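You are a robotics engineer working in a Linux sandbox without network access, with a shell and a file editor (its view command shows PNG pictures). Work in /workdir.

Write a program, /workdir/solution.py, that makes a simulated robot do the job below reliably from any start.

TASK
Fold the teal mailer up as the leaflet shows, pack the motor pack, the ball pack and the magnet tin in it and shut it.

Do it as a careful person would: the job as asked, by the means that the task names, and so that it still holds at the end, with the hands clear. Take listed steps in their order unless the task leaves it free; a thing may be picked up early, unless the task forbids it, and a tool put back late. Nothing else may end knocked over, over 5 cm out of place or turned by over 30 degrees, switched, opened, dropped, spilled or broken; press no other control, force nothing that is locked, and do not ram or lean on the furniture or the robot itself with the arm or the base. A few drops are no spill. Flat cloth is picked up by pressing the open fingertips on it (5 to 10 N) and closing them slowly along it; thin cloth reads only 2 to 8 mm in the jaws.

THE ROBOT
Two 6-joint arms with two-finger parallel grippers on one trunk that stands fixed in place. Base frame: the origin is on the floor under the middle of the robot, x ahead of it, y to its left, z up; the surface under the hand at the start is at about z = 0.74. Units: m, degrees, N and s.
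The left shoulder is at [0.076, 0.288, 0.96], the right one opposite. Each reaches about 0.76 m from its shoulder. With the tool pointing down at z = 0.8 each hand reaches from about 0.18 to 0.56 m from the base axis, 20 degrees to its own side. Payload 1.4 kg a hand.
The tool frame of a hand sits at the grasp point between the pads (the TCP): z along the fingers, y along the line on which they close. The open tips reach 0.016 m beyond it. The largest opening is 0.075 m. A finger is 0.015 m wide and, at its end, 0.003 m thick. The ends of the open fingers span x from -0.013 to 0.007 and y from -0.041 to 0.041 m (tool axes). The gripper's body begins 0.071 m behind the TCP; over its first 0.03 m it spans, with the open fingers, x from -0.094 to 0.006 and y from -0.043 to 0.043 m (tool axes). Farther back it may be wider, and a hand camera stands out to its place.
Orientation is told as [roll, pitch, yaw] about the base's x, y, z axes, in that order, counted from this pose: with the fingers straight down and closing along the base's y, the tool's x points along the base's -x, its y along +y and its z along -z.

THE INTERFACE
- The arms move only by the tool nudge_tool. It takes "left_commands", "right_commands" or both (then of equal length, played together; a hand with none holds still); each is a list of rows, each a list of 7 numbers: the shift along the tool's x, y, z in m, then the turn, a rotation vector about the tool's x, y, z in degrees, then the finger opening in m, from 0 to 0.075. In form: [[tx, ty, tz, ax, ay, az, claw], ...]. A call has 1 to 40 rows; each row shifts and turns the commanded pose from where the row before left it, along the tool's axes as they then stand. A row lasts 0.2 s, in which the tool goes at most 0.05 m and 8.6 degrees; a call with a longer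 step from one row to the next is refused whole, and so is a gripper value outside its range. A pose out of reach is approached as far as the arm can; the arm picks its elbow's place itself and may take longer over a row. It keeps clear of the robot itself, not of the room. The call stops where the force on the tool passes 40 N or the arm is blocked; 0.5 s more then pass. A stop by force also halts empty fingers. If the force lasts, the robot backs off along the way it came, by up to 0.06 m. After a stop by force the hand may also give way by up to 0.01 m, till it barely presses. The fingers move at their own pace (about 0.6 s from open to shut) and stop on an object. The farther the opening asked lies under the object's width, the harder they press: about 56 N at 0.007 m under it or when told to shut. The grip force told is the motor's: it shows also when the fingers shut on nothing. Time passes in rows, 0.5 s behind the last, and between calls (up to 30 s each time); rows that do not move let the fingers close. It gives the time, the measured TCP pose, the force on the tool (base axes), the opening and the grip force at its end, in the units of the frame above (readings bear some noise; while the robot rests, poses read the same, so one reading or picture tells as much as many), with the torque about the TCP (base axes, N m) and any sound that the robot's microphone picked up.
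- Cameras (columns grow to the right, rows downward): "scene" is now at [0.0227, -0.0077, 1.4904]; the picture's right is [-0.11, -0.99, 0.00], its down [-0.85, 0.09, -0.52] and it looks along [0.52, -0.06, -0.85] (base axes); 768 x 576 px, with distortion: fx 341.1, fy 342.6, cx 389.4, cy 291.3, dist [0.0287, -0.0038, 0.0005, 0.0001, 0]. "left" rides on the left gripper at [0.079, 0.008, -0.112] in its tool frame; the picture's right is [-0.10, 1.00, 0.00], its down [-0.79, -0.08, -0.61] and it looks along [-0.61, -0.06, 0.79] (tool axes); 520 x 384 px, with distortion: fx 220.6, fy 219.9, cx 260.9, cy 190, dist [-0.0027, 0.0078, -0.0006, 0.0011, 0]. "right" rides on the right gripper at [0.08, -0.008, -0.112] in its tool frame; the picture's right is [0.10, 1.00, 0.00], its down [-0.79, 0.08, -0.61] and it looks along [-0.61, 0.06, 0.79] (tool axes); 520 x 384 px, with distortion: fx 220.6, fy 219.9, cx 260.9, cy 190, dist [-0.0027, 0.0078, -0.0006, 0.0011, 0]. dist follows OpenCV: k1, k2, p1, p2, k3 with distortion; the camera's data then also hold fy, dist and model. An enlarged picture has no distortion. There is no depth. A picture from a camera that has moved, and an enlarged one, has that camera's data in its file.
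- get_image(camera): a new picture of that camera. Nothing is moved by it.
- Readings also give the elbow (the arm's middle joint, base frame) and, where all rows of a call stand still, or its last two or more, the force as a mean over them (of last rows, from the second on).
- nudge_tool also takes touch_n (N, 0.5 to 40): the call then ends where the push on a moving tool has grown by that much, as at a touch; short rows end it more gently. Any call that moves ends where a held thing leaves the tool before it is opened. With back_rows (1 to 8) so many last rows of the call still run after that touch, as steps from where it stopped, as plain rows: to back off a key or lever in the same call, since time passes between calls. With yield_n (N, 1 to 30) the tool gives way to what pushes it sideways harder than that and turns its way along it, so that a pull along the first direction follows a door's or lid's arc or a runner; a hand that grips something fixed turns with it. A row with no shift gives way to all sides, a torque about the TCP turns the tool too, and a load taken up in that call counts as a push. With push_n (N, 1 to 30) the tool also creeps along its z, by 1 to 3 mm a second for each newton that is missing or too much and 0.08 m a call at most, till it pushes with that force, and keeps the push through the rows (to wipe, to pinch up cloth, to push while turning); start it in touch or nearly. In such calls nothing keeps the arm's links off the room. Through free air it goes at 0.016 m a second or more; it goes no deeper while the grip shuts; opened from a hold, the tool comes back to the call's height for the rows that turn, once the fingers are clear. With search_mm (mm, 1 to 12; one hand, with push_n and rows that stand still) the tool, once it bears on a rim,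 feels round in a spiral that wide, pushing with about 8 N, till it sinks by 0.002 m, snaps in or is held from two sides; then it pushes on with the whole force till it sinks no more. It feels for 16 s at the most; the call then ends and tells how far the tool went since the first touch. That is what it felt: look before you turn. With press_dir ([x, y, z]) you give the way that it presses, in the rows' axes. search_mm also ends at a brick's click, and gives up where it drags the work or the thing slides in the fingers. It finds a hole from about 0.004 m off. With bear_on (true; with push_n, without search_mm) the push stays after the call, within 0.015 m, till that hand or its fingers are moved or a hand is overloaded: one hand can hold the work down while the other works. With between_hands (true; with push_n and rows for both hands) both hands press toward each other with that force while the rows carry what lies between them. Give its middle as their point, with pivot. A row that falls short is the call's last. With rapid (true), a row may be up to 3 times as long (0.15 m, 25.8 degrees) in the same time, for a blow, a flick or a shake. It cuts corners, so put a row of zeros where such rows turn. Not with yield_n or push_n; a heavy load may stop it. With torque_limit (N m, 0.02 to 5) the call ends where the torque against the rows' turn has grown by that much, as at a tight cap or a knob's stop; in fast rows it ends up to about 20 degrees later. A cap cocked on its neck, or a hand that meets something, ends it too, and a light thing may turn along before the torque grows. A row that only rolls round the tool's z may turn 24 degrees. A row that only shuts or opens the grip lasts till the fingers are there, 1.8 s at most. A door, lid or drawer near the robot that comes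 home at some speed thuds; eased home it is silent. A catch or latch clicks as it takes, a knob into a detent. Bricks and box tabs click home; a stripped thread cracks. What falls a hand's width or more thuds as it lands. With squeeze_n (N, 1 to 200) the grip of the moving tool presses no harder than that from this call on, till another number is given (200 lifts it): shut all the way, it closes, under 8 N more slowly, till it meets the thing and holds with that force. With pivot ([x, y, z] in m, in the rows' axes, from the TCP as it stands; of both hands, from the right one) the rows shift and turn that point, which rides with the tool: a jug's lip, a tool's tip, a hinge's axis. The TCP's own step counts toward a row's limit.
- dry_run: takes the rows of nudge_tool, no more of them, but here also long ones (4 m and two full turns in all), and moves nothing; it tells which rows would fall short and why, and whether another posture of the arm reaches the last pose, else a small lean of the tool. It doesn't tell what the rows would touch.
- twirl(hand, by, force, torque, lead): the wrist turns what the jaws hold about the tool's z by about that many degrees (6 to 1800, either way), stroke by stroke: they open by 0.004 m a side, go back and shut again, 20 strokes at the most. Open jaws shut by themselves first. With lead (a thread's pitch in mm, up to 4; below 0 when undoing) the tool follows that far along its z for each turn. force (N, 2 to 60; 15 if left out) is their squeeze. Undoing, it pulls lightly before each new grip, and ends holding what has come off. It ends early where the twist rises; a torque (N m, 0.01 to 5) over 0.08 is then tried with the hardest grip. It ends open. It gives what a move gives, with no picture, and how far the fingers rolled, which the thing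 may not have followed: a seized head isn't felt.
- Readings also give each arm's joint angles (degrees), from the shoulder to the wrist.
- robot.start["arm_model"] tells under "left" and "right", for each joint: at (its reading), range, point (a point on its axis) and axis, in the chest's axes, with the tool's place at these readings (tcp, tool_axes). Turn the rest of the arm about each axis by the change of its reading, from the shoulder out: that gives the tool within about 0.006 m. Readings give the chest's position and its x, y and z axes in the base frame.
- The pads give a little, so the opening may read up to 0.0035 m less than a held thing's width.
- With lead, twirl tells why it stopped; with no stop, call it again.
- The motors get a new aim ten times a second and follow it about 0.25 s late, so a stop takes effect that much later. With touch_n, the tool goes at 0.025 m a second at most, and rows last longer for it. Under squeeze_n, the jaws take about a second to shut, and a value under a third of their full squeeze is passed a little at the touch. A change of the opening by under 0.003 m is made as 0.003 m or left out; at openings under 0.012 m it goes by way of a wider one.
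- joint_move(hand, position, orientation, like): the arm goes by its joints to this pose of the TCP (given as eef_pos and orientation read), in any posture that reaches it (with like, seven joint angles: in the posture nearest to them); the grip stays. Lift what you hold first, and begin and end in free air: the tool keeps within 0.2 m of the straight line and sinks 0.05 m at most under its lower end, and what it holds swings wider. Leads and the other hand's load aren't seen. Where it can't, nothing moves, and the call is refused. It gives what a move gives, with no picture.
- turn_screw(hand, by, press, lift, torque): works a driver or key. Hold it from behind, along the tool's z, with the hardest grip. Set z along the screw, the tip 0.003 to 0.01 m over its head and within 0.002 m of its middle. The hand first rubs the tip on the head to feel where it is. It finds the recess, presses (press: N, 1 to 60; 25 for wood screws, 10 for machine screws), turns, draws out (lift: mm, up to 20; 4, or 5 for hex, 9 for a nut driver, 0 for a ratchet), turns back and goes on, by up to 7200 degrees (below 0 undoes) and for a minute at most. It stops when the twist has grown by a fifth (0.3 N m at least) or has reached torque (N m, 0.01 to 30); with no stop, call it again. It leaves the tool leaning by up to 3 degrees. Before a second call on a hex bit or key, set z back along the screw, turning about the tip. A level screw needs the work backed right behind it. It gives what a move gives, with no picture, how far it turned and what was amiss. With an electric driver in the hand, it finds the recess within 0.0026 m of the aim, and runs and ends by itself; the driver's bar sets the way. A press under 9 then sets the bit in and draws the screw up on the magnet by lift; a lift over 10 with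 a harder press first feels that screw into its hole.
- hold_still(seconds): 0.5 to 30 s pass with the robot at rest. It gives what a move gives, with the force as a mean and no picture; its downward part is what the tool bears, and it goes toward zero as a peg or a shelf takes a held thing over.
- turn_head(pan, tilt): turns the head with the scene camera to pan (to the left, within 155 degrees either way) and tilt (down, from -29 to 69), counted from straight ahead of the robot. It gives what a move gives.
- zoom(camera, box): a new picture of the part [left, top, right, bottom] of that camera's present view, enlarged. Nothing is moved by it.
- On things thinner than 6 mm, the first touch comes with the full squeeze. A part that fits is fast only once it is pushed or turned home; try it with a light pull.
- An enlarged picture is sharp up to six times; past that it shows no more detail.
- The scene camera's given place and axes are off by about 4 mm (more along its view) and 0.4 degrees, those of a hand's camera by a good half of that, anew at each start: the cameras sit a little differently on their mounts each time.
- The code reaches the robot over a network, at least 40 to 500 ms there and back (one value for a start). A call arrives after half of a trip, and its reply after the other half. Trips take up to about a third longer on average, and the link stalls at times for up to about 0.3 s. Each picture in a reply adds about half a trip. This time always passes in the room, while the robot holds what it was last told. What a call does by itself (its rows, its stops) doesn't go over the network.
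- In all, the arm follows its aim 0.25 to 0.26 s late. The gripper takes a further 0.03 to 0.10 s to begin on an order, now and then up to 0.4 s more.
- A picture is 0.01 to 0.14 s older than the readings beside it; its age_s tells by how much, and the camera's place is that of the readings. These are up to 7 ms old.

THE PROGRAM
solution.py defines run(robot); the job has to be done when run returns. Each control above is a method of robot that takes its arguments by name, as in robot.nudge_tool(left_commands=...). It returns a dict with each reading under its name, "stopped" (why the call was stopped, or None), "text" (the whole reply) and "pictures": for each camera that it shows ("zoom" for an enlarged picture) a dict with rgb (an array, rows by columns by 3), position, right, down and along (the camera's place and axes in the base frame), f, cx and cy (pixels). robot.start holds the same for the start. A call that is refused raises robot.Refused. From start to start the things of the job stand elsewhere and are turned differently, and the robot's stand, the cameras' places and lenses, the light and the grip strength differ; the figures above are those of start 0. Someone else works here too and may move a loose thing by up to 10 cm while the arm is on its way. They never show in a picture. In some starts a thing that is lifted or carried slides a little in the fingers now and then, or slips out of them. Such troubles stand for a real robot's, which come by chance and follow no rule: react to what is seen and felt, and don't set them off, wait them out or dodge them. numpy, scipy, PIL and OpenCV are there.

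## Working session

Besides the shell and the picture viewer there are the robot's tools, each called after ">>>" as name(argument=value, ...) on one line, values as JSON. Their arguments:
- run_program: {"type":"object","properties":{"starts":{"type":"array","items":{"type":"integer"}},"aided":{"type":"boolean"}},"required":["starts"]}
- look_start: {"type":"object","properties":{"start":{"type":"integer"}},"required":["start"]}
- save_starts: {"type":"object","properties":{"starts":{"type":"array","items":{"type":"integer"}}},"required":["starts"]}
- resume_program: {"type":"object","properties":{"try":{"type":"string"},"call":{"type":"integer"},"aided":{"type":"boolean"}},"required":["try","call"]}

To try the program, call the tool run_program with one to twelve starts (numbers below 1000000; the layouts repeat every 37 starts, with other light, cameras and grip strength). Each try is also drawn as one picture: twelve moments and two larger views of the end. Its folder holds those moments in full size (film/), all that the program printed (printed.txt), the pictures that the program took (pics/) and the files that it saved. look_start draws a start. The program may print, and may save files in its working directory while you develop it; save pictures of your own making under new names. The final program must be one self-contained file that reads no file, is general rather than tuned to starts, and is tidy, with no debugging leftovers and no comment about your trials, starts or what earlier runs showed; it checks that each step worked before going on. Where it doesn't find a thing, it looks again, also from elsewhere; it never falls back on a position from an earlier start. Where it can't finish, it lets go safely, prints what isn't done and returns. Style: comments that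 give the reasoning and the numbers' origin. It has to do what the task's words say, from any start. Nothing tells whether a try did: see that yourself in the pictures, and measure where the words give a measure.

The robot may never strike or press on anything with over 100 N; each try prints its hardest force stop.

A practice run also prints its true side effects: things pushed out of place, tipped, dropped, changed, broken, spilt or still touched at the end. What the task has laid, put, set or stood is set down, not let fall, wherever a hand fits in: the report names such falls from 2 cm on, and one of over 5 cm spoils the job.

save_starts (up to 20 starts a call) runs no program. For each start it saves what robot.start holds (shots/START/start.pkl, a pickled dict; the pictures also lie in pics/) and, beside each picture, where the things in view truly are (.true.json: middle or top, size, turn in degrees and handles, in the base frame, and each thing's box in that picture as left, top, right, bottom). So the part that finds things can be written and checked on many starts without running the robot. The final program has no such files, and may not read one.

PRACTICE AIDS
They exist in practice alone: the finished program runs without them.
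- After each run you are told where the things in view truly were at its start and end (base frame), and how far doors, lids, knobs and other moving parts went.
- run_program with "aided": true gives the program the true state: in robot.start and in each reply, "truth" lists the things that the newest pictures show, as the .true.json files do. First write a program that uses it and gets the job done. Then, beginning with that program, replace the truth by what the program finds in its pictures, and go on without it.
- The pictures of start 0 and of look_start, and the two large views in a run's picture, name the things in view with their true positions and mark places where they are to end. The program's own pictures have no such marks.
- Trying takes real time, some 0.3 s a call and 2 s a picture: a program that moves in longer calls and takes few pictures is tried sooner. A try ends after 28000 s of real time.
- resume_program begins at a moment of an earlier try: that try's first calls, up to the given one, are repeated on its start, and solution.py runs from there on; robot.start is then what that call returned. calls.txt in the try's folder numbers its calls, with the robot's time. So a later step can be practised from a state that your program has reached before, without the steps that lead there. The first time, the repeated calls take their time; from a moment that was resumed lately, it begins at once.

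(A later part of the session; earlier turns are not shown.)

```bash
cd /workdir && ls && wc -l src/*.py dev/*.py && cat mk
```

```text
dev
mk
pics
runs
shots
solution.py
src
start0
  131 src/a_geo.py
   55 src/b_card.py
  152 src/c_see.py
  120 src/d_rig.py
   86 src/e_cal.py
   95 src/f_job.py
   95 dev/design.py
   65 dev/dev.py
   23 dev/e1.py
   26 dev/e2.py
   21 dev/e3.py
   51 dev/e4.py
   87 dev/h.py
   30 dev/kin.py
   10 dev/lib.py
   11 dev/mont.py
    1 dev/prim.py
   31 dev/vis.py
    7 dev/x1.py
   20 dev/x2.py
   23 dev/x3.py
   11 dev/x4.py
   18 dev/x5.py
 1169 total
#!/bin/bash
# mk EXPERIMENT [state file]
cd /workdir; { cat src/[a-y]_*.py dev/dev.py dev/prim.py; if [ -n "$2" ]; then echo "STATE='$(cat $2)'"; else echo "STATE=None"; fi; cat dev/$1.py; } > solution.py; python3 -c "import ast;ast.parse(open('/workdir/solution.py').read())"
```

```bash
cd /workdir && cat src/a_geo.py src/b_card.py src/c_see.py
```

```text
import cv2
import numpy as np
from scipy.ndimage import map_coordinates
from scipy.spatial.transform import Rotation

EX, EY, EZ = np.eye(3)
HANDS = ('left', 'right')
DOWN = np.diag([-1., 1., -1.])   # tool axes at roll = pitch = yaw = 0
TIP = 16.                        # the fingertips end this far beyond the TCP
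TABLE = 740.                     # height of the table top in the base frame


def unit(v):
    v = np.asarray(v, float)
    return v / np.linalg.norm(v)


def sind(a):
    return np.sin(np.radians(a))


def cosd(a):
    return np.cos(np.radians(a))


def turn(rotvec):
    """Rotation matrix of a rotation vector in degrees."""
    return cv2.Rodrigues(np.radians(np.asarray(rotvec, float)))[0]


def rotvec(R):
    return np.degrees(Rotation.from_matrix(R).as_rotvec())


def frame(R=np.eye(3), p=(0, 0, 0)):
    T = np.eye(4)
    T[:3, :3], T[:3, 3] = R, p
    return T


def hinge(axis, point, angle):
    R = turn(np.asarray(axis, float) * angle)
    return frame(R, point - R @ point)


def twist(x):
    """Frame of three shifts and a rotation vector."""
    return frame(turn(x[3:]), x[:3])


def inv(T):
    return frame(T[:3, :3].T, -T[:3, :3].T @ T[:3, 3])


def place(T, points):
    return np.asarray(points, float) @ T[:3, :3].T + T[:3, 3]


def between(A, B, t):
    return frame(turn(rotvec(B[:3, :3] @ A[:3, :3].T) * t) @ A[:3, :3], A[:3, 3] + (B[:3, 3] - A[:3, 3]) * t)


def apart(A, B):
    """Distance and angle between two frames."""
    return np.linalg.norm(B[:3, 3] - A[:3, 3]), np.linalg.norm(rotvec(B[:3, :3] @ A[:3, :3].T))


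class Arm:
    """Kinematics of one arm. Its frames are those of the fingertips, in mm, with z = 0 on the table."""
    JOINTS = [0, 1, 3, 4, 5, 6]   # the third of the seven joints is fixed

    def __init__(self, start, name):
        model, chest = start['arm_model'][name], np.array(start['chest position']) * 1000 - TABLE * EZ
        self.name = name
        self.at = np.array(model['at'])[self.JOINTS]
        self.limits = np.array(model['range'])[self.JOINTS]
        self.points = np.array(model['point'])[self.JOINTS] * 1000 + chest
        self.axes = np.array([unit(model['axis'][j]) for j in self.JOINTS])
        R = Rotation.from_matrix(np.array(model['tool_axes']).T).as_matrix()
        self.tool = frame(R, np.array(model['tcp']) * 1000 + chest + TIP * R[:, 2])
        self.error = np.zeros(18)   # joint offsets, shoulder mount, camera mount

    def links(self, q, error=None):
        """Frames that carry each link from the model's posture to q; with error, as the arm truly stands."""
        T = np.eye(4)
        if error is not None:
            q = q + error[:6]
            T = frame(p=self.points[0]) @ twist(error[6:12]) @ frame(p=-self.points[0])
        out = []
        for axis, point, angle in zip(self.axes, self.points, q - self.at):
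            T = T @ hinge(axis, point, angle)
            out.append(T)
        return np.array(out)

    def tip(self, q, error=None):
        return self.links(q, error)[-1] @ self.tool

    def jacobian(self, q, error=None):
        """Tip frame, and its shift (mm) and turn (degrees) per degree of each joint."""
        L = self.links(q, error)
        T = L[-1] @ self.tool
        axes = np.einsum('nij,nj->ni', L[:, :3, :3], self.axes)
        points = np.einsum('nij,nj->ni', L[:, :3, :3], self.points) + L[:, :3, 3]
        return T, np.r_[np.radians(np.cross(axes, T[:3, 3] - points)).T, axes.T]

    def solve(self, goal, q, error=None, margin=1.):
        """Joint angles near q for a tip frame, and what is left of the way (mm; a degree counts as 3)."""
        weight = np.array([1, 1, 1, 3, 3, 3.])
        for _ in range(40):
            T, J = self.jacobian(q, error)
            miss = np.r_[goal[:3, 3] - T[:3, 3], rotvec(goal[:3, :3] @ T[:3, :3].T)] * weight
            if np.linalg.norm(miss) < .05:
                break
            J = J * weight[:, None]
            step = np.linalg.solve(J.T @ J + .02 * np.eye(6), J.T @ miss)
            q = np.clip(q + step * min(1, 20 / np.abs(step).max()), self.limits[:, 0] + margin, self.limits[:, 1] - margin)
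        return q, np.linalg.norm(miss)

    def joints(self, reply):
        return np.array(reply[self.name + '_joint angles'])[self.JOINTS]

    def read(self, reply):
        """Tip frame as the motors tell it."""
        R = Rotation.from_euler('xyz', reply[self.name + '_orientation'], degrees=True).as_matrix() @ DOWN
        return frame(R, np.array(reply[self.name + '_eef_pos']) * 1000 - TABLE * EZ + TIP * R[:, 2])


def row(A, B, gap):
    """The nudge_tool row that takes the commanded tip frame from A to B."""
    D = frame(p=TIP * EZ) @ inv(A) @ B @ frame(p=-TIP * EZ)
    return [*(D[:3, 3] / 1000).tolist(), *rotvec(D[:3, :3]).tolist(), float(np.clip(gap / 1000, 0, .075))]


# The blank, measured flat in pictures of it: mm from the middle of its bottom, X to the right, Y away from the
# robot. Each panel has its parent, the axis and a point of its crease, and its outline; a fold upward is positive.
CARD = 3.


def both_sides(half):
    return half + [(-x, y) for x, y in reversed(half) if x]


def blank_panels():
    ear = [(95, 57.4), (140.6, 57.4), (144.6, 61), (144.6, 98.6), (120.2, 113), (95, 114.4)]
    wing = [(86.4, 120), (96, 121.2), (104.8, 124.8), (113.4, 130.6), (121, 138), (131, 150.4), (140.5, 164.5),
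            (140.5, 195.4), (86.4, 214.9)]
    notch = [(0, -105.8), (6.2, -107.4), (9.8, -111.4), (11.4, -116.7)]
    tuck = [(82, 222), (82, 256.5), (80.6, 264.2), (76, 271.2), (68.6, 276.3), (60, 278)]
    panels = {'bottom': (None, EX, (0, 0), both_sides([(98.3, -54), (98.3, 54)])),
              'front': ('bottom', -EX, (0, -54), both_sides(notch + [(95, -116.7), (95, -54)])),
              'back': ('bottom', EX, (0, 54), both_sides([(95, 54), (95, 117)])),
              'lid': ('back', EX, (0, 117), both_sides([(87, 117), (87, 222)])),
              'tuck': ('lid', EX, (0, 222), both_sides(tuck))}
    for side, s in (('left', -1), ('right', 1)):
        for name, parent, x, outline in (
                ('front ear', 'front', 95, [(x, -y) for x, y in ear]), ('back ear', 'back', 95, ear),
                ('wing', 'lid', 86.4, wing),
                ('outer', 'bottom', 98.3, [(98.3, -55.3), (161.4, -55.3), (161.4, 55.3), (98.3, 55.3)]),
                ('top', side + ' outer', 161.4, [(161.4, -51.5), (168.1, -51.3), (168.1, 51.3), (161.4, 51.5)]),
                ('inner', side + ' top', 168.1, [(168.1, -51.3), (228.7, -47.8), (228.7, 47.8), (168.1, 51.3)])):
            panels[f'{side} {name}'] = (parent, -s * EY, (s * x, 0), [(s * u, v) for u, v in outline])
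    return {name: (parent, axis, np.array([*point, CARD / 2]), np.array(outline, float))
            for name, (parent, axis, point, outline) in panels.items()}


PANELS = blank_panels()


def panel_frames(folds):
    """Where each panel stands in the box's frame when the creases have these angles."""
    frames = {}
    for name, (parent, axis, point, _) in PANELS.items():
        frames[name] = np.eye(4) if parent is None else frames[parent] @ hinge(axis, point, folds.get(name, 0.))
    return frames


def stance(lean, toward, camera):
    """Tool axes in the box's frame: fingers down with the camera at one bearing, then the hand leant over toward
    another. Bearings count from the box's X: 0 is right, 90 away from the robot, 270 toward it."""
    x = np.array([cosd(camera), sind(camera), 0])
    return turn(lean * np.array([-sind(toward), cosd(toward), 0])) @ np.c_[x, np.cross(-EZ, x), -EZ]


def mirrored(T):
    """The other hand's frame for the same work on the other side of the box."""
    return np.diag([-1., 1, 1, 1]) @ T @ np.diag([1., -1, 1, 1])


class View:
    """A picture with its camera; pose has the picture's right, its down and the line of sight as axes."""

    def __init__(self, picture):
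        self.rgb, self.lens = picture['rgb'], picture
        R = Rotation.from_matrix(np.c_[picture['right'], picture['down'], picture['along']]).as_matrix()
        self.told = frame(R, np.array(picture['position']) * 1000 - TABLE * EZ)
        self.pose = self.told

    def pixels(self, points, pose=None):
        pose = self.pose if pose is None else pose
        local = (np.asarray(points, float) - pose[:3, 3]) @ pose[:3, :3]
        depth = np.maximum(local[..., 2], 1.)
        x, y = local[..., 0] / depth, local[..., 1] / depth
        if self.lens.get('dist') is not None:
            k1, k2, p1, p2, _ = self.lens['dist']
            r = np.minimum(x * x + y * y, 4)   # the polynomial holds only inside the picture
            g = 1 + k1 * r + k2 * r * r
            x, y = x * g + 2 * p1 * x * y + p2 * (r + 2 * x * x), y * g + p1 * (r + 2 * y * y) + 2 * p2 * x * y
        return np.stack([x * self.lens['f'] + self.lens['cx'], y * self.lens.get('fy', self.lens['f']) + self.lens['cy']], -1)

    def inside(self, u, border=3):
        return (u > border).all(-1) & (u < np.array(self.rgb.shape[1::-1]) - 1 - border).all(-1)

    def from_above(self, xs, ys, z):
        """The picture laid out on a level plane: rows go with xs, columns with ys."""
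        x, y = np.meshgrid(xs, ys, indexing='ij')
        u = self.pixels(np.stack([x, y, np.full(x.shape, z)], -1)).astype(np.float32)
        return cv2.remap(self.rgb, u[..., 0], u[..., 1], cv2.INTER_LINEAR)


def tealness(rgb):
    """About 70 on the card, near 0 on its dark cut edges and on the robot, below 0 on wood."""
    rgb = rgb.astype(np.float32)
    return (rgb[..., 1] + rgb[..., 2]) / 2 - rgb[..., 0]


def on_table(x, y, yaw):
    """Frame of the box; at yaw 0 its front faces the robot."""
    return frame(turn(EZ * (yaw - 90)), (x, y, 0))


def table_pose(box):
    return np.array([box[0, 3], box[1, 3], np.degrees(np.arctan2(box[0, 0], -box[1, 0]))])


def rim_samples(outline, spacing):
    """Points along a polygon, with its direction and its outward normal there."""
    ahead = np.roll(outline, -1, 0)
    winding = np.sign(np.sum(outline[:, 0] * ahead[:, 1] - outline[:, 1] * ahead[:, 0]))
    rows = []
    for a, b in zip(outline, ahead):
        count = int(np.linalg.norm(b - a) / spacing)
        d = unit(b - a)
        rows += [[*(a + (b - a) * (i + .5) / count), 0, *d, 0, d[1] * winding, -d[0] * winding, 0] for i in range(count)]
    return np.array(rows).reshape(-1, 3, 3)


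def in_panel(name, points):
    """Which points, given in the flat blank's X and Y, lie in that panel."""
    a = PANELS[name][3]
    b = np.roll(a, -1, 0)
    x, y = points[..., :1], points[..., 1:2]
    rise = np.where(b[:, 1] == a[:, 1], 1e-9, b[:, 1] - a[:, 1])
    return (((a[:, 1] > y) != (b[:, 1] > y)) & (x < a[:, 0] + (y - a[:, 1]) * (b[:, 0] - a[:, 0]) / rise)).sum(-1) % 2 == 1


def flat_rim():
    """The flat blank's rim on its top face, and which of those samples belong to the four slots."""
    rim = np.concatenate([rim_samples(panel[3], 4) for panel in PANELS.values()])
    beyond = rim[:, 0] + 4 * rim[:, 2]
    tabs = (np.abs(rim[:, 0, 0]) > 228) & (np.abs(np.abs(rim[:, 0, 1]) - 28.5) < 13)
    rim = rim[~np.any([in_panel(name, beyond) for name in PANELS], 0) & ~tabs]
    slot = np.array([(-2.6, -11.6), (2.6, -11.6), (2.6, 11.6), (-2.6, 11.6)])
    slots = np.concatenate([rim_samples(slot + (x, y), 3) for x in (-91.6, 91.6) for y in (-28.4, 28.4)])
    samples = np.r_[rim, slots * [[1], [1], [-1]]]
    samples[:, 0, 2] = CARD
    return samples, np.arange(len(samples)) >= len(rim)


FLAT_RIM, IS_SLOT = flat_rim()
ARM_LENGTH = 150.   # in a camera's pose, a turn is weighed as the shift it makes this far away


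def find_blank(view):
    """The flat blank's frame by matching its shape at every turn, and the share of it that is seen as teal."""
    cell = 5.
    xs, ys = np.arange(-100, 1050, cell), np.arange(-700, 700, cell)
    teal = (tealness(view.from_above(xs, ys, CARD)) > 25).astype(np.float32)
    best = (-np.inf,)
    for yaw in range(-180, 180, 3):
        shape = np.zeros((131, 131), np.uint8)
        for _, _, _, outline in PANELS.values():
            corners = place(on_table(0, 0, yaw), np.c_[outline, 0 * outline[:, 0]])[:, 1::-1] / cell + 65
            cv2.fillPoly(shape, [np.int32(corners * 16)], 1, shift=4)
        border = cv2.dilate(shape, np.ones((7, 7), np.uint8)) - shape
        _, score, _, (j, i) = cv2.minMaxLoc(cv2.matchTemplate(teal, shape.astype(np.float32) - border, cv2.TM_CCORR))
        best = max(best, (score / shape.sum(), xs[i + 65], ys[j + 65], yaw))
    return on_table(*best[1:]), best[0]


def edge_offsets(image, u, normal, reach, level, blocked):
    """How far from each pixel u, along its normal, the image falls most steeply, and whether it clearly does."""
    steps = np.arange(-reach - 1.5, reach + 1.6, .5)
    at = (u[:, None] + normal[:, None] * steps[:, None]).transpose(2, 0, 1)[::-1]
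    values = map_coordinates(image, at, order=1, mode='nearest')
    fall = (values[:, :-4] - values[:, 4:]) * (map_coordinates(blocked, at[..., 2:-2], order=0, cval=1) == 0)
    steps = steps[2:-2]
    j = np.clip(np.argmax(fall * (1 - .3 * np.abs(steps) / reach), 1), 1, len(steps) - 2)
    before, peak, after = (fall[np.arange(len(j)), j + k] for k in (-1, 0, 1))
    offset = steps[j] + .5 * np.clip((before - after) / np.minimum(2 * (before - 2 * peak + after), -1e-6), -1, 1)
    return offset, (peak > .25 * level) & (before > 0) & (after > 0)


def nudged(pose, x):
    return frame(turn(np.degrees(x[3:] / ARM_LENGTH)) @ pose[:3, :3], pose[:3, 3] + x[:3])


def sight_blank(view, pose, reaches):
    """The camera's pose over the flat blank, refined from a guess by the blank's edges. Gives it with the square
    root of its information matrix, or None where too few edges fit."""
    teal = cv2.GaussianBlur(tealness(view.rgb), (0, 0), .7)
    if (teal > 25).mean() < .02:
        return None
    level = np.median(teal[teal > 25])
    teal = np.clip(teal, 0, level)
    black = ((view.rgb.max(-1) < 95) & (teal < 12)).astype(np.uint8)   # the grippers; cut edges are too thin to count
    blocked = cv2.dilate(cv2.morphologyEx(black, cv2.MORPH_OPEN, np.ones((9, 9), np.uint8)), np.ones((9, 9), np.uint8))
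    for reach in reaches:
        seen = view.inside(view.pixels(FLAT_RIM[:, 0], pose)) & ((FLAT_RIM[:, 0] - pose[:3, 3]) @ pose[:3, 2] > 20)
        points, along, outward = FLAT_RIM[seen & ~(IS_SLOT & (reach > 5))].transpose(1, 0, 2)
        if len(points) < 60:
            return None
        u = view.pixels(points, pose)
        normal = (view.pixels(points + .1 * along, pose) - u)[:, ::-1] * [1, -1]
        normal *= np.sign(np.sum(normal * (view.pixels(points + .1 * outward, pose) - u), 1))[:, None]
        normal /= np.linalg.norm(normal, axis=1)[:, None] + 1e-12
        offset, clear = edge_offsets(teal, u, normal, reach, level, blocked)
        J = np.stack([np.sum((view.pixels(points, nudged(pose, .01 * e)) - u) * normal, 1) / .01 for e in np.eye(6)], 1)
        weight = clear * 1.
        for _ in range(6):
            information = J.T @ (J * weight[:, None]) + np.eye(6) * (2 if reach > 5 else .01)
            x = np.linalg.solve(information, J.T @ (weight * offset))
            weight = clear / (1 + ((offset - J @ x) / (reach / 4 + .1)) ** 2) ** 2
        pose = nudged(pose, x)
    if np.sum(weight > .25) < max(50, .4 * len(points)):
        return None
    # However sharp the fit, the arms follow their model only to about a third of a millimetre.
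    spread = .6 * np.linalg.inv(information) + np.diag([.3] * 3 + [.25] * 3) ** 2
    return pose, np.linalg.cholesky(np.linalg.inv(spread)).T
```

```bash
cd /workdir && cat src/d_rig.py src/e_cal.py src/f_job.py
```

```text
class Trouble(Exception):
    """The job cannot go on."""


class Way:
    """A frame for the fingertips to reach, the opening there (mm), the force they are to exert (N), the mm per row."""

    def __init__(self, T, gap=0., force=(0, 0, 0), pace=35.):
        self.T, self.gap, self.force, self.pace = T, gap, np.array(force, float), pace

    def shifted(self, by, pace=35.):
        return Way(frame(p=by) @ self.T, self.gap, self.force, pace)

    def seen_from(self, box, mirror=False):
        T, force = (mirrored(self.T), self.force * [-1, 1, 1]) if mirror else (self.T, self.force)
        return Way(box @ T, self.gap, box[:3, :3] @ force, self.pace)


class Rig:
    """Moves the arms in true table coordinates, and keeps track of what the robot was told."""
    STIFFNESS = np.array([4.5, 6., 4.5, .27, .27, .2])   # N m per degree between a joint's aim and its place
    FRICTION = np.array([1., 1., 1., .06, .06, .06])     # N m
    FLEX = .1                                            # mm per N that the links bend, unseen by the motors
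    SEEDS = np.array([[20, 40, 80, 40, 90, 0], [20, 40, 80, 40, 90, 80], [20, 40, 80, 40, 90, -80], [0, 20, 130, -40, 70, 0.]])

    def __init__(self, robot):
        self.robot, self.reply = robot, robot.start
        self.arms = {hand: Arm(robot.start, hand) for hand in HANDS}
        self.mount = {hand: inv(self.arms[hand].read(self.reply)) @ View(robot.start['pictures'][hand]).told for hand in HANDS}
        self.sent, self.posture, self.goal = {}, {}, {}
        for hand in HANDS:
            self.adopt(hand, self.opening(hand))

    def joints(self, hand):
        """The joint angles now; the pose reading is finer than the rounded angles."""
        arm = self.arms[hand]
        return arm.solve(arm.read(self.reply), arm.joints(self.reply), margin=-2)[0]

    def where(self, hand):
        return self.arms[hand].tip(self.joints(hand), self.arms[hand].error)

    def opening(self, hand):
        return self.reply[hand + '_opening'] * 1000

    def load(self, hand):
        return np.array(self.reply[hand + '_wrist_force'])

    def felt(self, hand):
        """The force that the fingertips exert, from how far each joint lags its aim. Across the tool it is good to
        half a newton, as the wrist has little friction; along the tool only to some newtons."""
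        arm, q = self.arms[hand], self.joints(hand)
        torque = (arm.solve(self.sent[hand], q, margin=-2)[0] - q) * self.STIFFNESS
        lever = np.degrees(arm.jacobian(q)[1][:3].T) / 1000
        return np.linalg.lstsq(lever / self.FRICTION[:, None], torque / self.FRICTION, rcond=None)[0]

    def adopt(self, hand, gap):
        """After a stop the robot aims at where the hand is."""
        self.sent[hand], self.posture[hand] = self.arms[hand].read(self.reply), self.joints(hand)
        self.goal[hand] = Way(self.where(hand), gap)

    def reach(self, hand, T):
        """Joint angles that bring the fingertips to T, or None."""
        arm = self.arms[hand]
        for seed in [self.posture[hand], *self.SEEDS]:
            q, miss = arm.solve(T, seed, arm.error)
            if miss < .5:
                return q
        return None

    def track(self, hand, ways):
        """Commanded frames and openings, row by row: the tips go straight while the wrist turns joint by joint."""
        arm, out = self.arms[hand], []
        for way in ways:
            last, q0, q1 = self.goal[hand], self.posture[hand], self.reach(hand, way.T)
            if q1 is None:
                raise Trouble(f'the {hand} hand cannot reach {way.T[:3, 3].round()}')
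            p0, p1 = arm.tip(q0, arm.error)[:3, 3], way.T[:3, 3]
            count = int(max(np.linalg.norm(p1 - p0) / way.pace, np.abs(q1 - q0).max() / 8, apart(last.T, way.T)[1] / 7.5) - 1e-3) + 1
            for t in np.arange(1, count + 1) / count:
                q, force = q0 + (q1 - q0) * t, last.force + (way.force - last.force) * t
                T = frame(arm.tip(q, arm.error)[:3, :3], p0 + (p1 - p0) * t + self.FLEX * force)
                q = arm.solve(T, q, arm.error)[0]
                torque = np.degrees(arm.jacobian(q)[1][:3].T @ force) / 1000
                out.append((arm.tip(q + torque / self.STIFFNESS), way.gap))
            self.goal[hand], self.posture[hand] = way, q1
        return out

    def move(self, plans, **options):
        """Plays lists of ways, one for each hand that is to move. False where the robot stopped on the way."""
        before = {hand: self.goal[hand].gap for hand in plans}
        tracks = {hand: self.track(hand, ways) for hand, ways in plans.items()}
        rows = {hand: [] for hand in tracks}
        for i in range(max(map(len, tracks.values()))):
            steps = {hand: (self.sent[hand], *track[min(i, len(track) - 1)]) for hand, track in tracks.items()}
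            whole = np.array([row(A, B, gap) for A, B, gap in steps.values()])
            parts = int(max(np.linalg.norm(whole[:, :3], axis=1).max() / .047, np.linalg.norm(whole[:, 3:6], axis=1).max() / 8.4)) + 1
            for hand, (A, B, gap) in steps.items():
                rows[hand] += [row(between(A, B, k / parts), between(A, B, (k + 1) / parts), gap) for k in range(parts)]
                self.sent[hand] = B
        for i in range(0, len(next(iter(rows.values()))), 40):
            self.reply = self.robot.nudge_tool(**{hand + '_commands': r[i:i + 40] for hand, r in rows.items()}, **options)
            if self.reply['stopped'] or 'out of reach' in self.reply['text']:
                for hand in rows:
                    self.adopt(hand, min(before[hand], self.goal[hand].gap))
                return False
        return True

    def jump(self, hand, T):
        """Lets the robot find its own way to T through free air; this also pins down its commanded pose anew."""
        q = self.reach(hand, T)
        told = self.arms[hand].tip(q)
        self.reply = self.robot.joint_move(
            hand=hand, position=((told[:3, 3] - TIP * told[:3, 2] + TABLE * EZ) / 1000).tolist(),
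            orientation=Rotation.from_matrix(told[:3, :3] @ DOWN).as_euler('xyz', degrees=True).tolist())
        self.sent[hand], self.posture[hand], self.goal[hand] = told, q, Way(T, self.goal[hand].gap)

    def rest(self, seconds=.5):
        self.reply = self.robot.hold_still(seconds=seconds)


SIDE = {'left': -1, 'right': 1}
PARKED = frame(stance(10, 0, 300), (380, -70, 210))   # right hand, in the frame of BENCH: clear of the scene camera's view
BENCH = on_table(370, 0, 0)

# Stances and tip places of the right hand, in the frame of BENCH, that between them move every joint widely.
SURVEY = [((60, 350, 310), (180, 70, 80)), ((0, 0, 50), (130, 80, 80)), ((0, 0, 60), (120, -40, 70)),
          ((70, 300, 350), (80, 90, 100)), ((60, 270, 300), (190, 0, 110)), ((70, 310, 210), (20, 30, 130)),
          ((50, 30, 230), (110, 30, 90))]

# Spreads of the unknowns, from what the robot's description says of its errors (mm and degrees).
ARM_SPREAD = [2.] * 6 + [4, 4, 3, .7, .7, .7] + [2.5] * 3 + [.35] * 3
SCENE_SPREAD = [4, 4, 7, .5, .5, .5]


class Eyes:
    """The cameras, and the calibration that ties them and the arms to the table."""

    def __init__(self, rig):
        self.rig, self.robot = rig, rig.robot
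        self.scene = View(self.robot.start['pictures']['scene'])
        self.scene_error = np.zeros(6)
        self.sightings, self.blanks = [], []

    def camera_pose(self, camera, told, q, x):
        """Where a camera truly is for these errors x of its own."""
        if camera == 'scene':
            return told @ twist(x)
        return self.rig.arms[camera].tip(q, x) @ self.rig.mount[camera] @ twist(x[12:])

    def errors(self, camera):
        return self.scene_error if camera == 'scene' else self.rig.arms[camera].error

    def placed(self, view, camera):
        view.camera, view.q = camera, None
        if camera != 'scene':
            view.q = self.rig.arms[camera].solve(view.told @ inv(self.rig.mount[camera]), self.rig.joints(camera), margin=-2)[0]
        view.pose = self.camera_pose(camera, view.told, view.q, self.errors(camera))
        return view

    def whole(self, camera):
        return self.placed(View(self.robot.get_image(camera=camera)['pictures'][camera]), camera)

    def close_up(self, points):
        """The part of the scene camera's view that holds these points, enlarged."""
        u = self.placed(self.scene, 'scene').pixels(points)
        size = np.array(self.scene.rgb.shape[1::-1])
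        half = size * np.clip((np.ptp(u, axis=0) / size).max() / 2 + .015, 1 / 12, .5)
        middle = np.clip((u.min(0) + u.max(0)) / 2, half, size - half)
        box = np.r_[middle - half, middle + half].round().astype(int).tolist()
        return self.placed(View(self.robot.zoom(camera='scene', box=box)['pictures']['zoom']), 'scene')

    def note(self, view, reaches):
        """Adds a view of the blank, as it lies now, to the calibration."""
        found = sight_blank(view, inv(on_table(*self.blanks[-1])) @ view.pose, reaches)
        if found is not None:
            self.sightings.append((view, len(self.blanks) - 1, *found))
        return found is not None

    def adjust(self):
        """Fits the errors of both arms and of the scene camera, and the blank's places, to all sightings."""
        part = {'left': slice(0, 18), 'right': slice(18, 36), 'scene': slice(36, 42)}
        x = np.r_[self.errors('left'), self.errors('right'), self.scene_error, np.ravel(self.blanks)]
        prior = 1 / np.r_[ARM_SPREAD, ARM_SPREAD, SCENE_SPREAD, np.full(len(x) - 42, np.inf)] ** 2

        def misfit(sighting, x):
            view, k, pose, root = sighting
            model = inv(on_table(*x[42 + 3 * k:45 + 3 * k])) @ self.camera_pose(view.camera, view.told, view.q, x[part[view.camera]])
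            return root @ np.r_[model[:3, 3] - pose[:3, 3], np.radians(rotvec(model[:3, :3] @ pose[:3, :3].T)) * ARM_LENGTH]

        for turn_no in range(6):
            H, g, sizes = np.diag(prior), -prior * x, []
            for sighting in self.sightings:
                used = np.r_[np.arange(42)[part[sighting[0].camera]], 42 + 3 * sighting[1] + np.arange(3)]
                r, J = misfit(sighting, x), np.zeros((6, len(x)))
                for i in used:
                    J[:, i] = (misfit(sighting, x + .01 * np.eye(len(x))[i]) - r) / .01
                sizes.append(np.linalg.norm(r))
                weight = 1 / (1 + (sizes[-1] / 6) ** 2) if turn_no > 1 else 1.   # a wrong sighting must not spoil the rest
                H, g = H + weight * J.T @ J, g - weight * J.T @ r
            x = x + np.linalg.solve(H, g)
        self.scene_error, self.blanks = x[part['scene']], list(x[42:].reshape(-1, 3))
        for hand in HANDS:
            self.rig.arms[hand].error = x[part[hand]]
        return np.array(sizes)


def at(R, point, tip=(0, 0, 0)):
    """Frame with axes R that brings this place of the fingertip (tool axes) to the point."""
    return frame(R, np.asarray(point, float) - R @ np.asarray(tip, float))


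CORNER = np.array([6., 0, 0])   # of the fingertip, on the camera's side: it is lowest when the hand leans that way


def ramp(T, gap, first, last, rows=4):
    """Ways that stay at T while the force changes."""
    return [Way(T, gap, force) for force in np.linspace(first, last, rows + 1)[1:]]


def pressing(T, force, gap=0., high=50):
    """Down onto T. The tips touch before the force grows, or the soft wrist would swing them aside."""
    return [Way(frame(p=z * EZ) @ T, gap, pace=pace) for z, pace in ((high, 35), (6, 20), (-2, 4))] + ramp(T, gap, -4 * EZ, -force * EZ, 5)


def lifting(T, force, gap=0., high=50):
    return ramp(T, gap, -force * EZ, 0 * EZ, 3) + [Way(frame(p=z * EZ) @ T, gap, pace=pace) for z, pace in ((6, 4), (high, 35))]


class Job:
    def __init__(self, robot):
        self.rig = Rig(robot)
        self.eyes = Eyes(self.rig)
        self.box = None
        self.folds = {name: 0. for name in PANELS if name != 'bottom'}

    def go(self, left=None, right=None, base=None, **options):
        """Moves the hands along ways in the box's frame. Ways are written for the right hand; the left one's are mirrored."""
        base = self.box if base is None else base
        plans = {hand: [way.seen_from(base, hand == 'left') for way in ways]
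                 for hand, ways in (('left', left), ('right', right)) if ways}
        return self.rig.move(plans, **options)

    def tip(self, hand):
        """Where that hand is in the box's frame, mirrored for the left one."""
        T = inv(self.box) @ self.rig.where(hand)
        return mirrored(T) if hand == 'left' else T

    def blank_points(self):
        return place(self.box, FLAT_RIM[:, 0])

    def park(self, gap=0.):
        self.go(left=[Way(PARKED, gap)], right=[Way(PARKED, gap)], base=BENCH)

    def find_flat(self):
        """Finds the flat blank wherever it lies."""
        self.box, score = find_blank(self.eyes.whole('scene'))
        self.eyes.blanks.append(table_pose(self.box))
        if score < .6 or not self.eyes.note(self.eyes.close_up(self.blank_points()), (20, 14, 8, 5, 3, 2, 2)):
            self.eyes.blanks.pop()
            return False
        self.eyes.adjust()
        self.box = on_table(*self.eyes.blanks[-1])
        return True

    def calibrate(self):
        for hand in HANDS:
            self.rig.jump(hand, Way(PARKED).seen_from(BENCH, hand == 'left').T)
        if not self.find_flat():
            raise Trouble('the blank is not to be seen')
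        for angles, point in SURVEY:
            ways = [Way(frame(stance(*angles), point), 75)]
            self.go(left=ways, right=ways, base=BENCH)
            self.rig.rest()
            for hand in HANDS:
                self.eyes.note(self.eyes.whole(hand), (30, 30, 20, 20, 12, 8, 5, 3, 2, 2))
        self.park()
        sizes = self.eyes.adjust()
        self.box = on_table(*self.eyes.blanks[-1])
        return sizes

    def drag(self, target):
        """Slides the flat blank to the target under two fingertips that press on its side flaps."""
        start, end = table_pose(self.box), table_pose(target)
        count = int(max(np.linalg.norm((end - start)[:2]) / 12, abs(end - start)[2] / 3)) + 2
        boxes = [on_table(*pose) for pose in np.linspace(start, end, count)]
        axes = {hand: Way(frame(stance(22, 345, 330))).seen_from(BENCH, hand == 'left').T[:3, :3] for hand in HANDS}
        spots = {hand: [place(box, (SIDE[hand] * 135, 0, CARD)) for box in boxes] for hand in HANDS}
        down = -10 * EZ
        self.rig.move({hand: [Way(at(axes[hand], spots[hand][0] + 90 * EZ))] for hand in HANDS})
        self.rig.move({hand: pressing(at(axes[hand], spots[hand][0], CORNER), 10) for hand in HANDS})
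        aims = {hand: self.rig.where(hand)[:3, 3] + spots[hand][-1] - spots[hand][0] for hand in HANDS}
        self.rig.move({hand: [Way(at(axes[hand], b, CORNER), force=down + 4 * unit(b - a + 1e-9))
                              for a, b in zip(spots[hand], spots[hand][1:])] for hand in HANDS})
        for _ in range(2):   # the soft wrists trail; the tips stick to the card and so tell what is missing
            lags = {hand: (aims[hand] - self.rig.where(hand)[:3, 3]) * [1, 1, 0] for hand in HANDS}
            if 2 < max(map(np.linalg.norm, lags.values())) < 30:
                self.rig.move({hand: [self.rig.goal[hand].shifted(lags[hand], pace=5)] for hand in HANDS})
        self.rig.move({hand: lifting(at(axes[hand], spots[hand][-1], CORNER), 10, high=90) for hand in HANDS})
        self.park()
```

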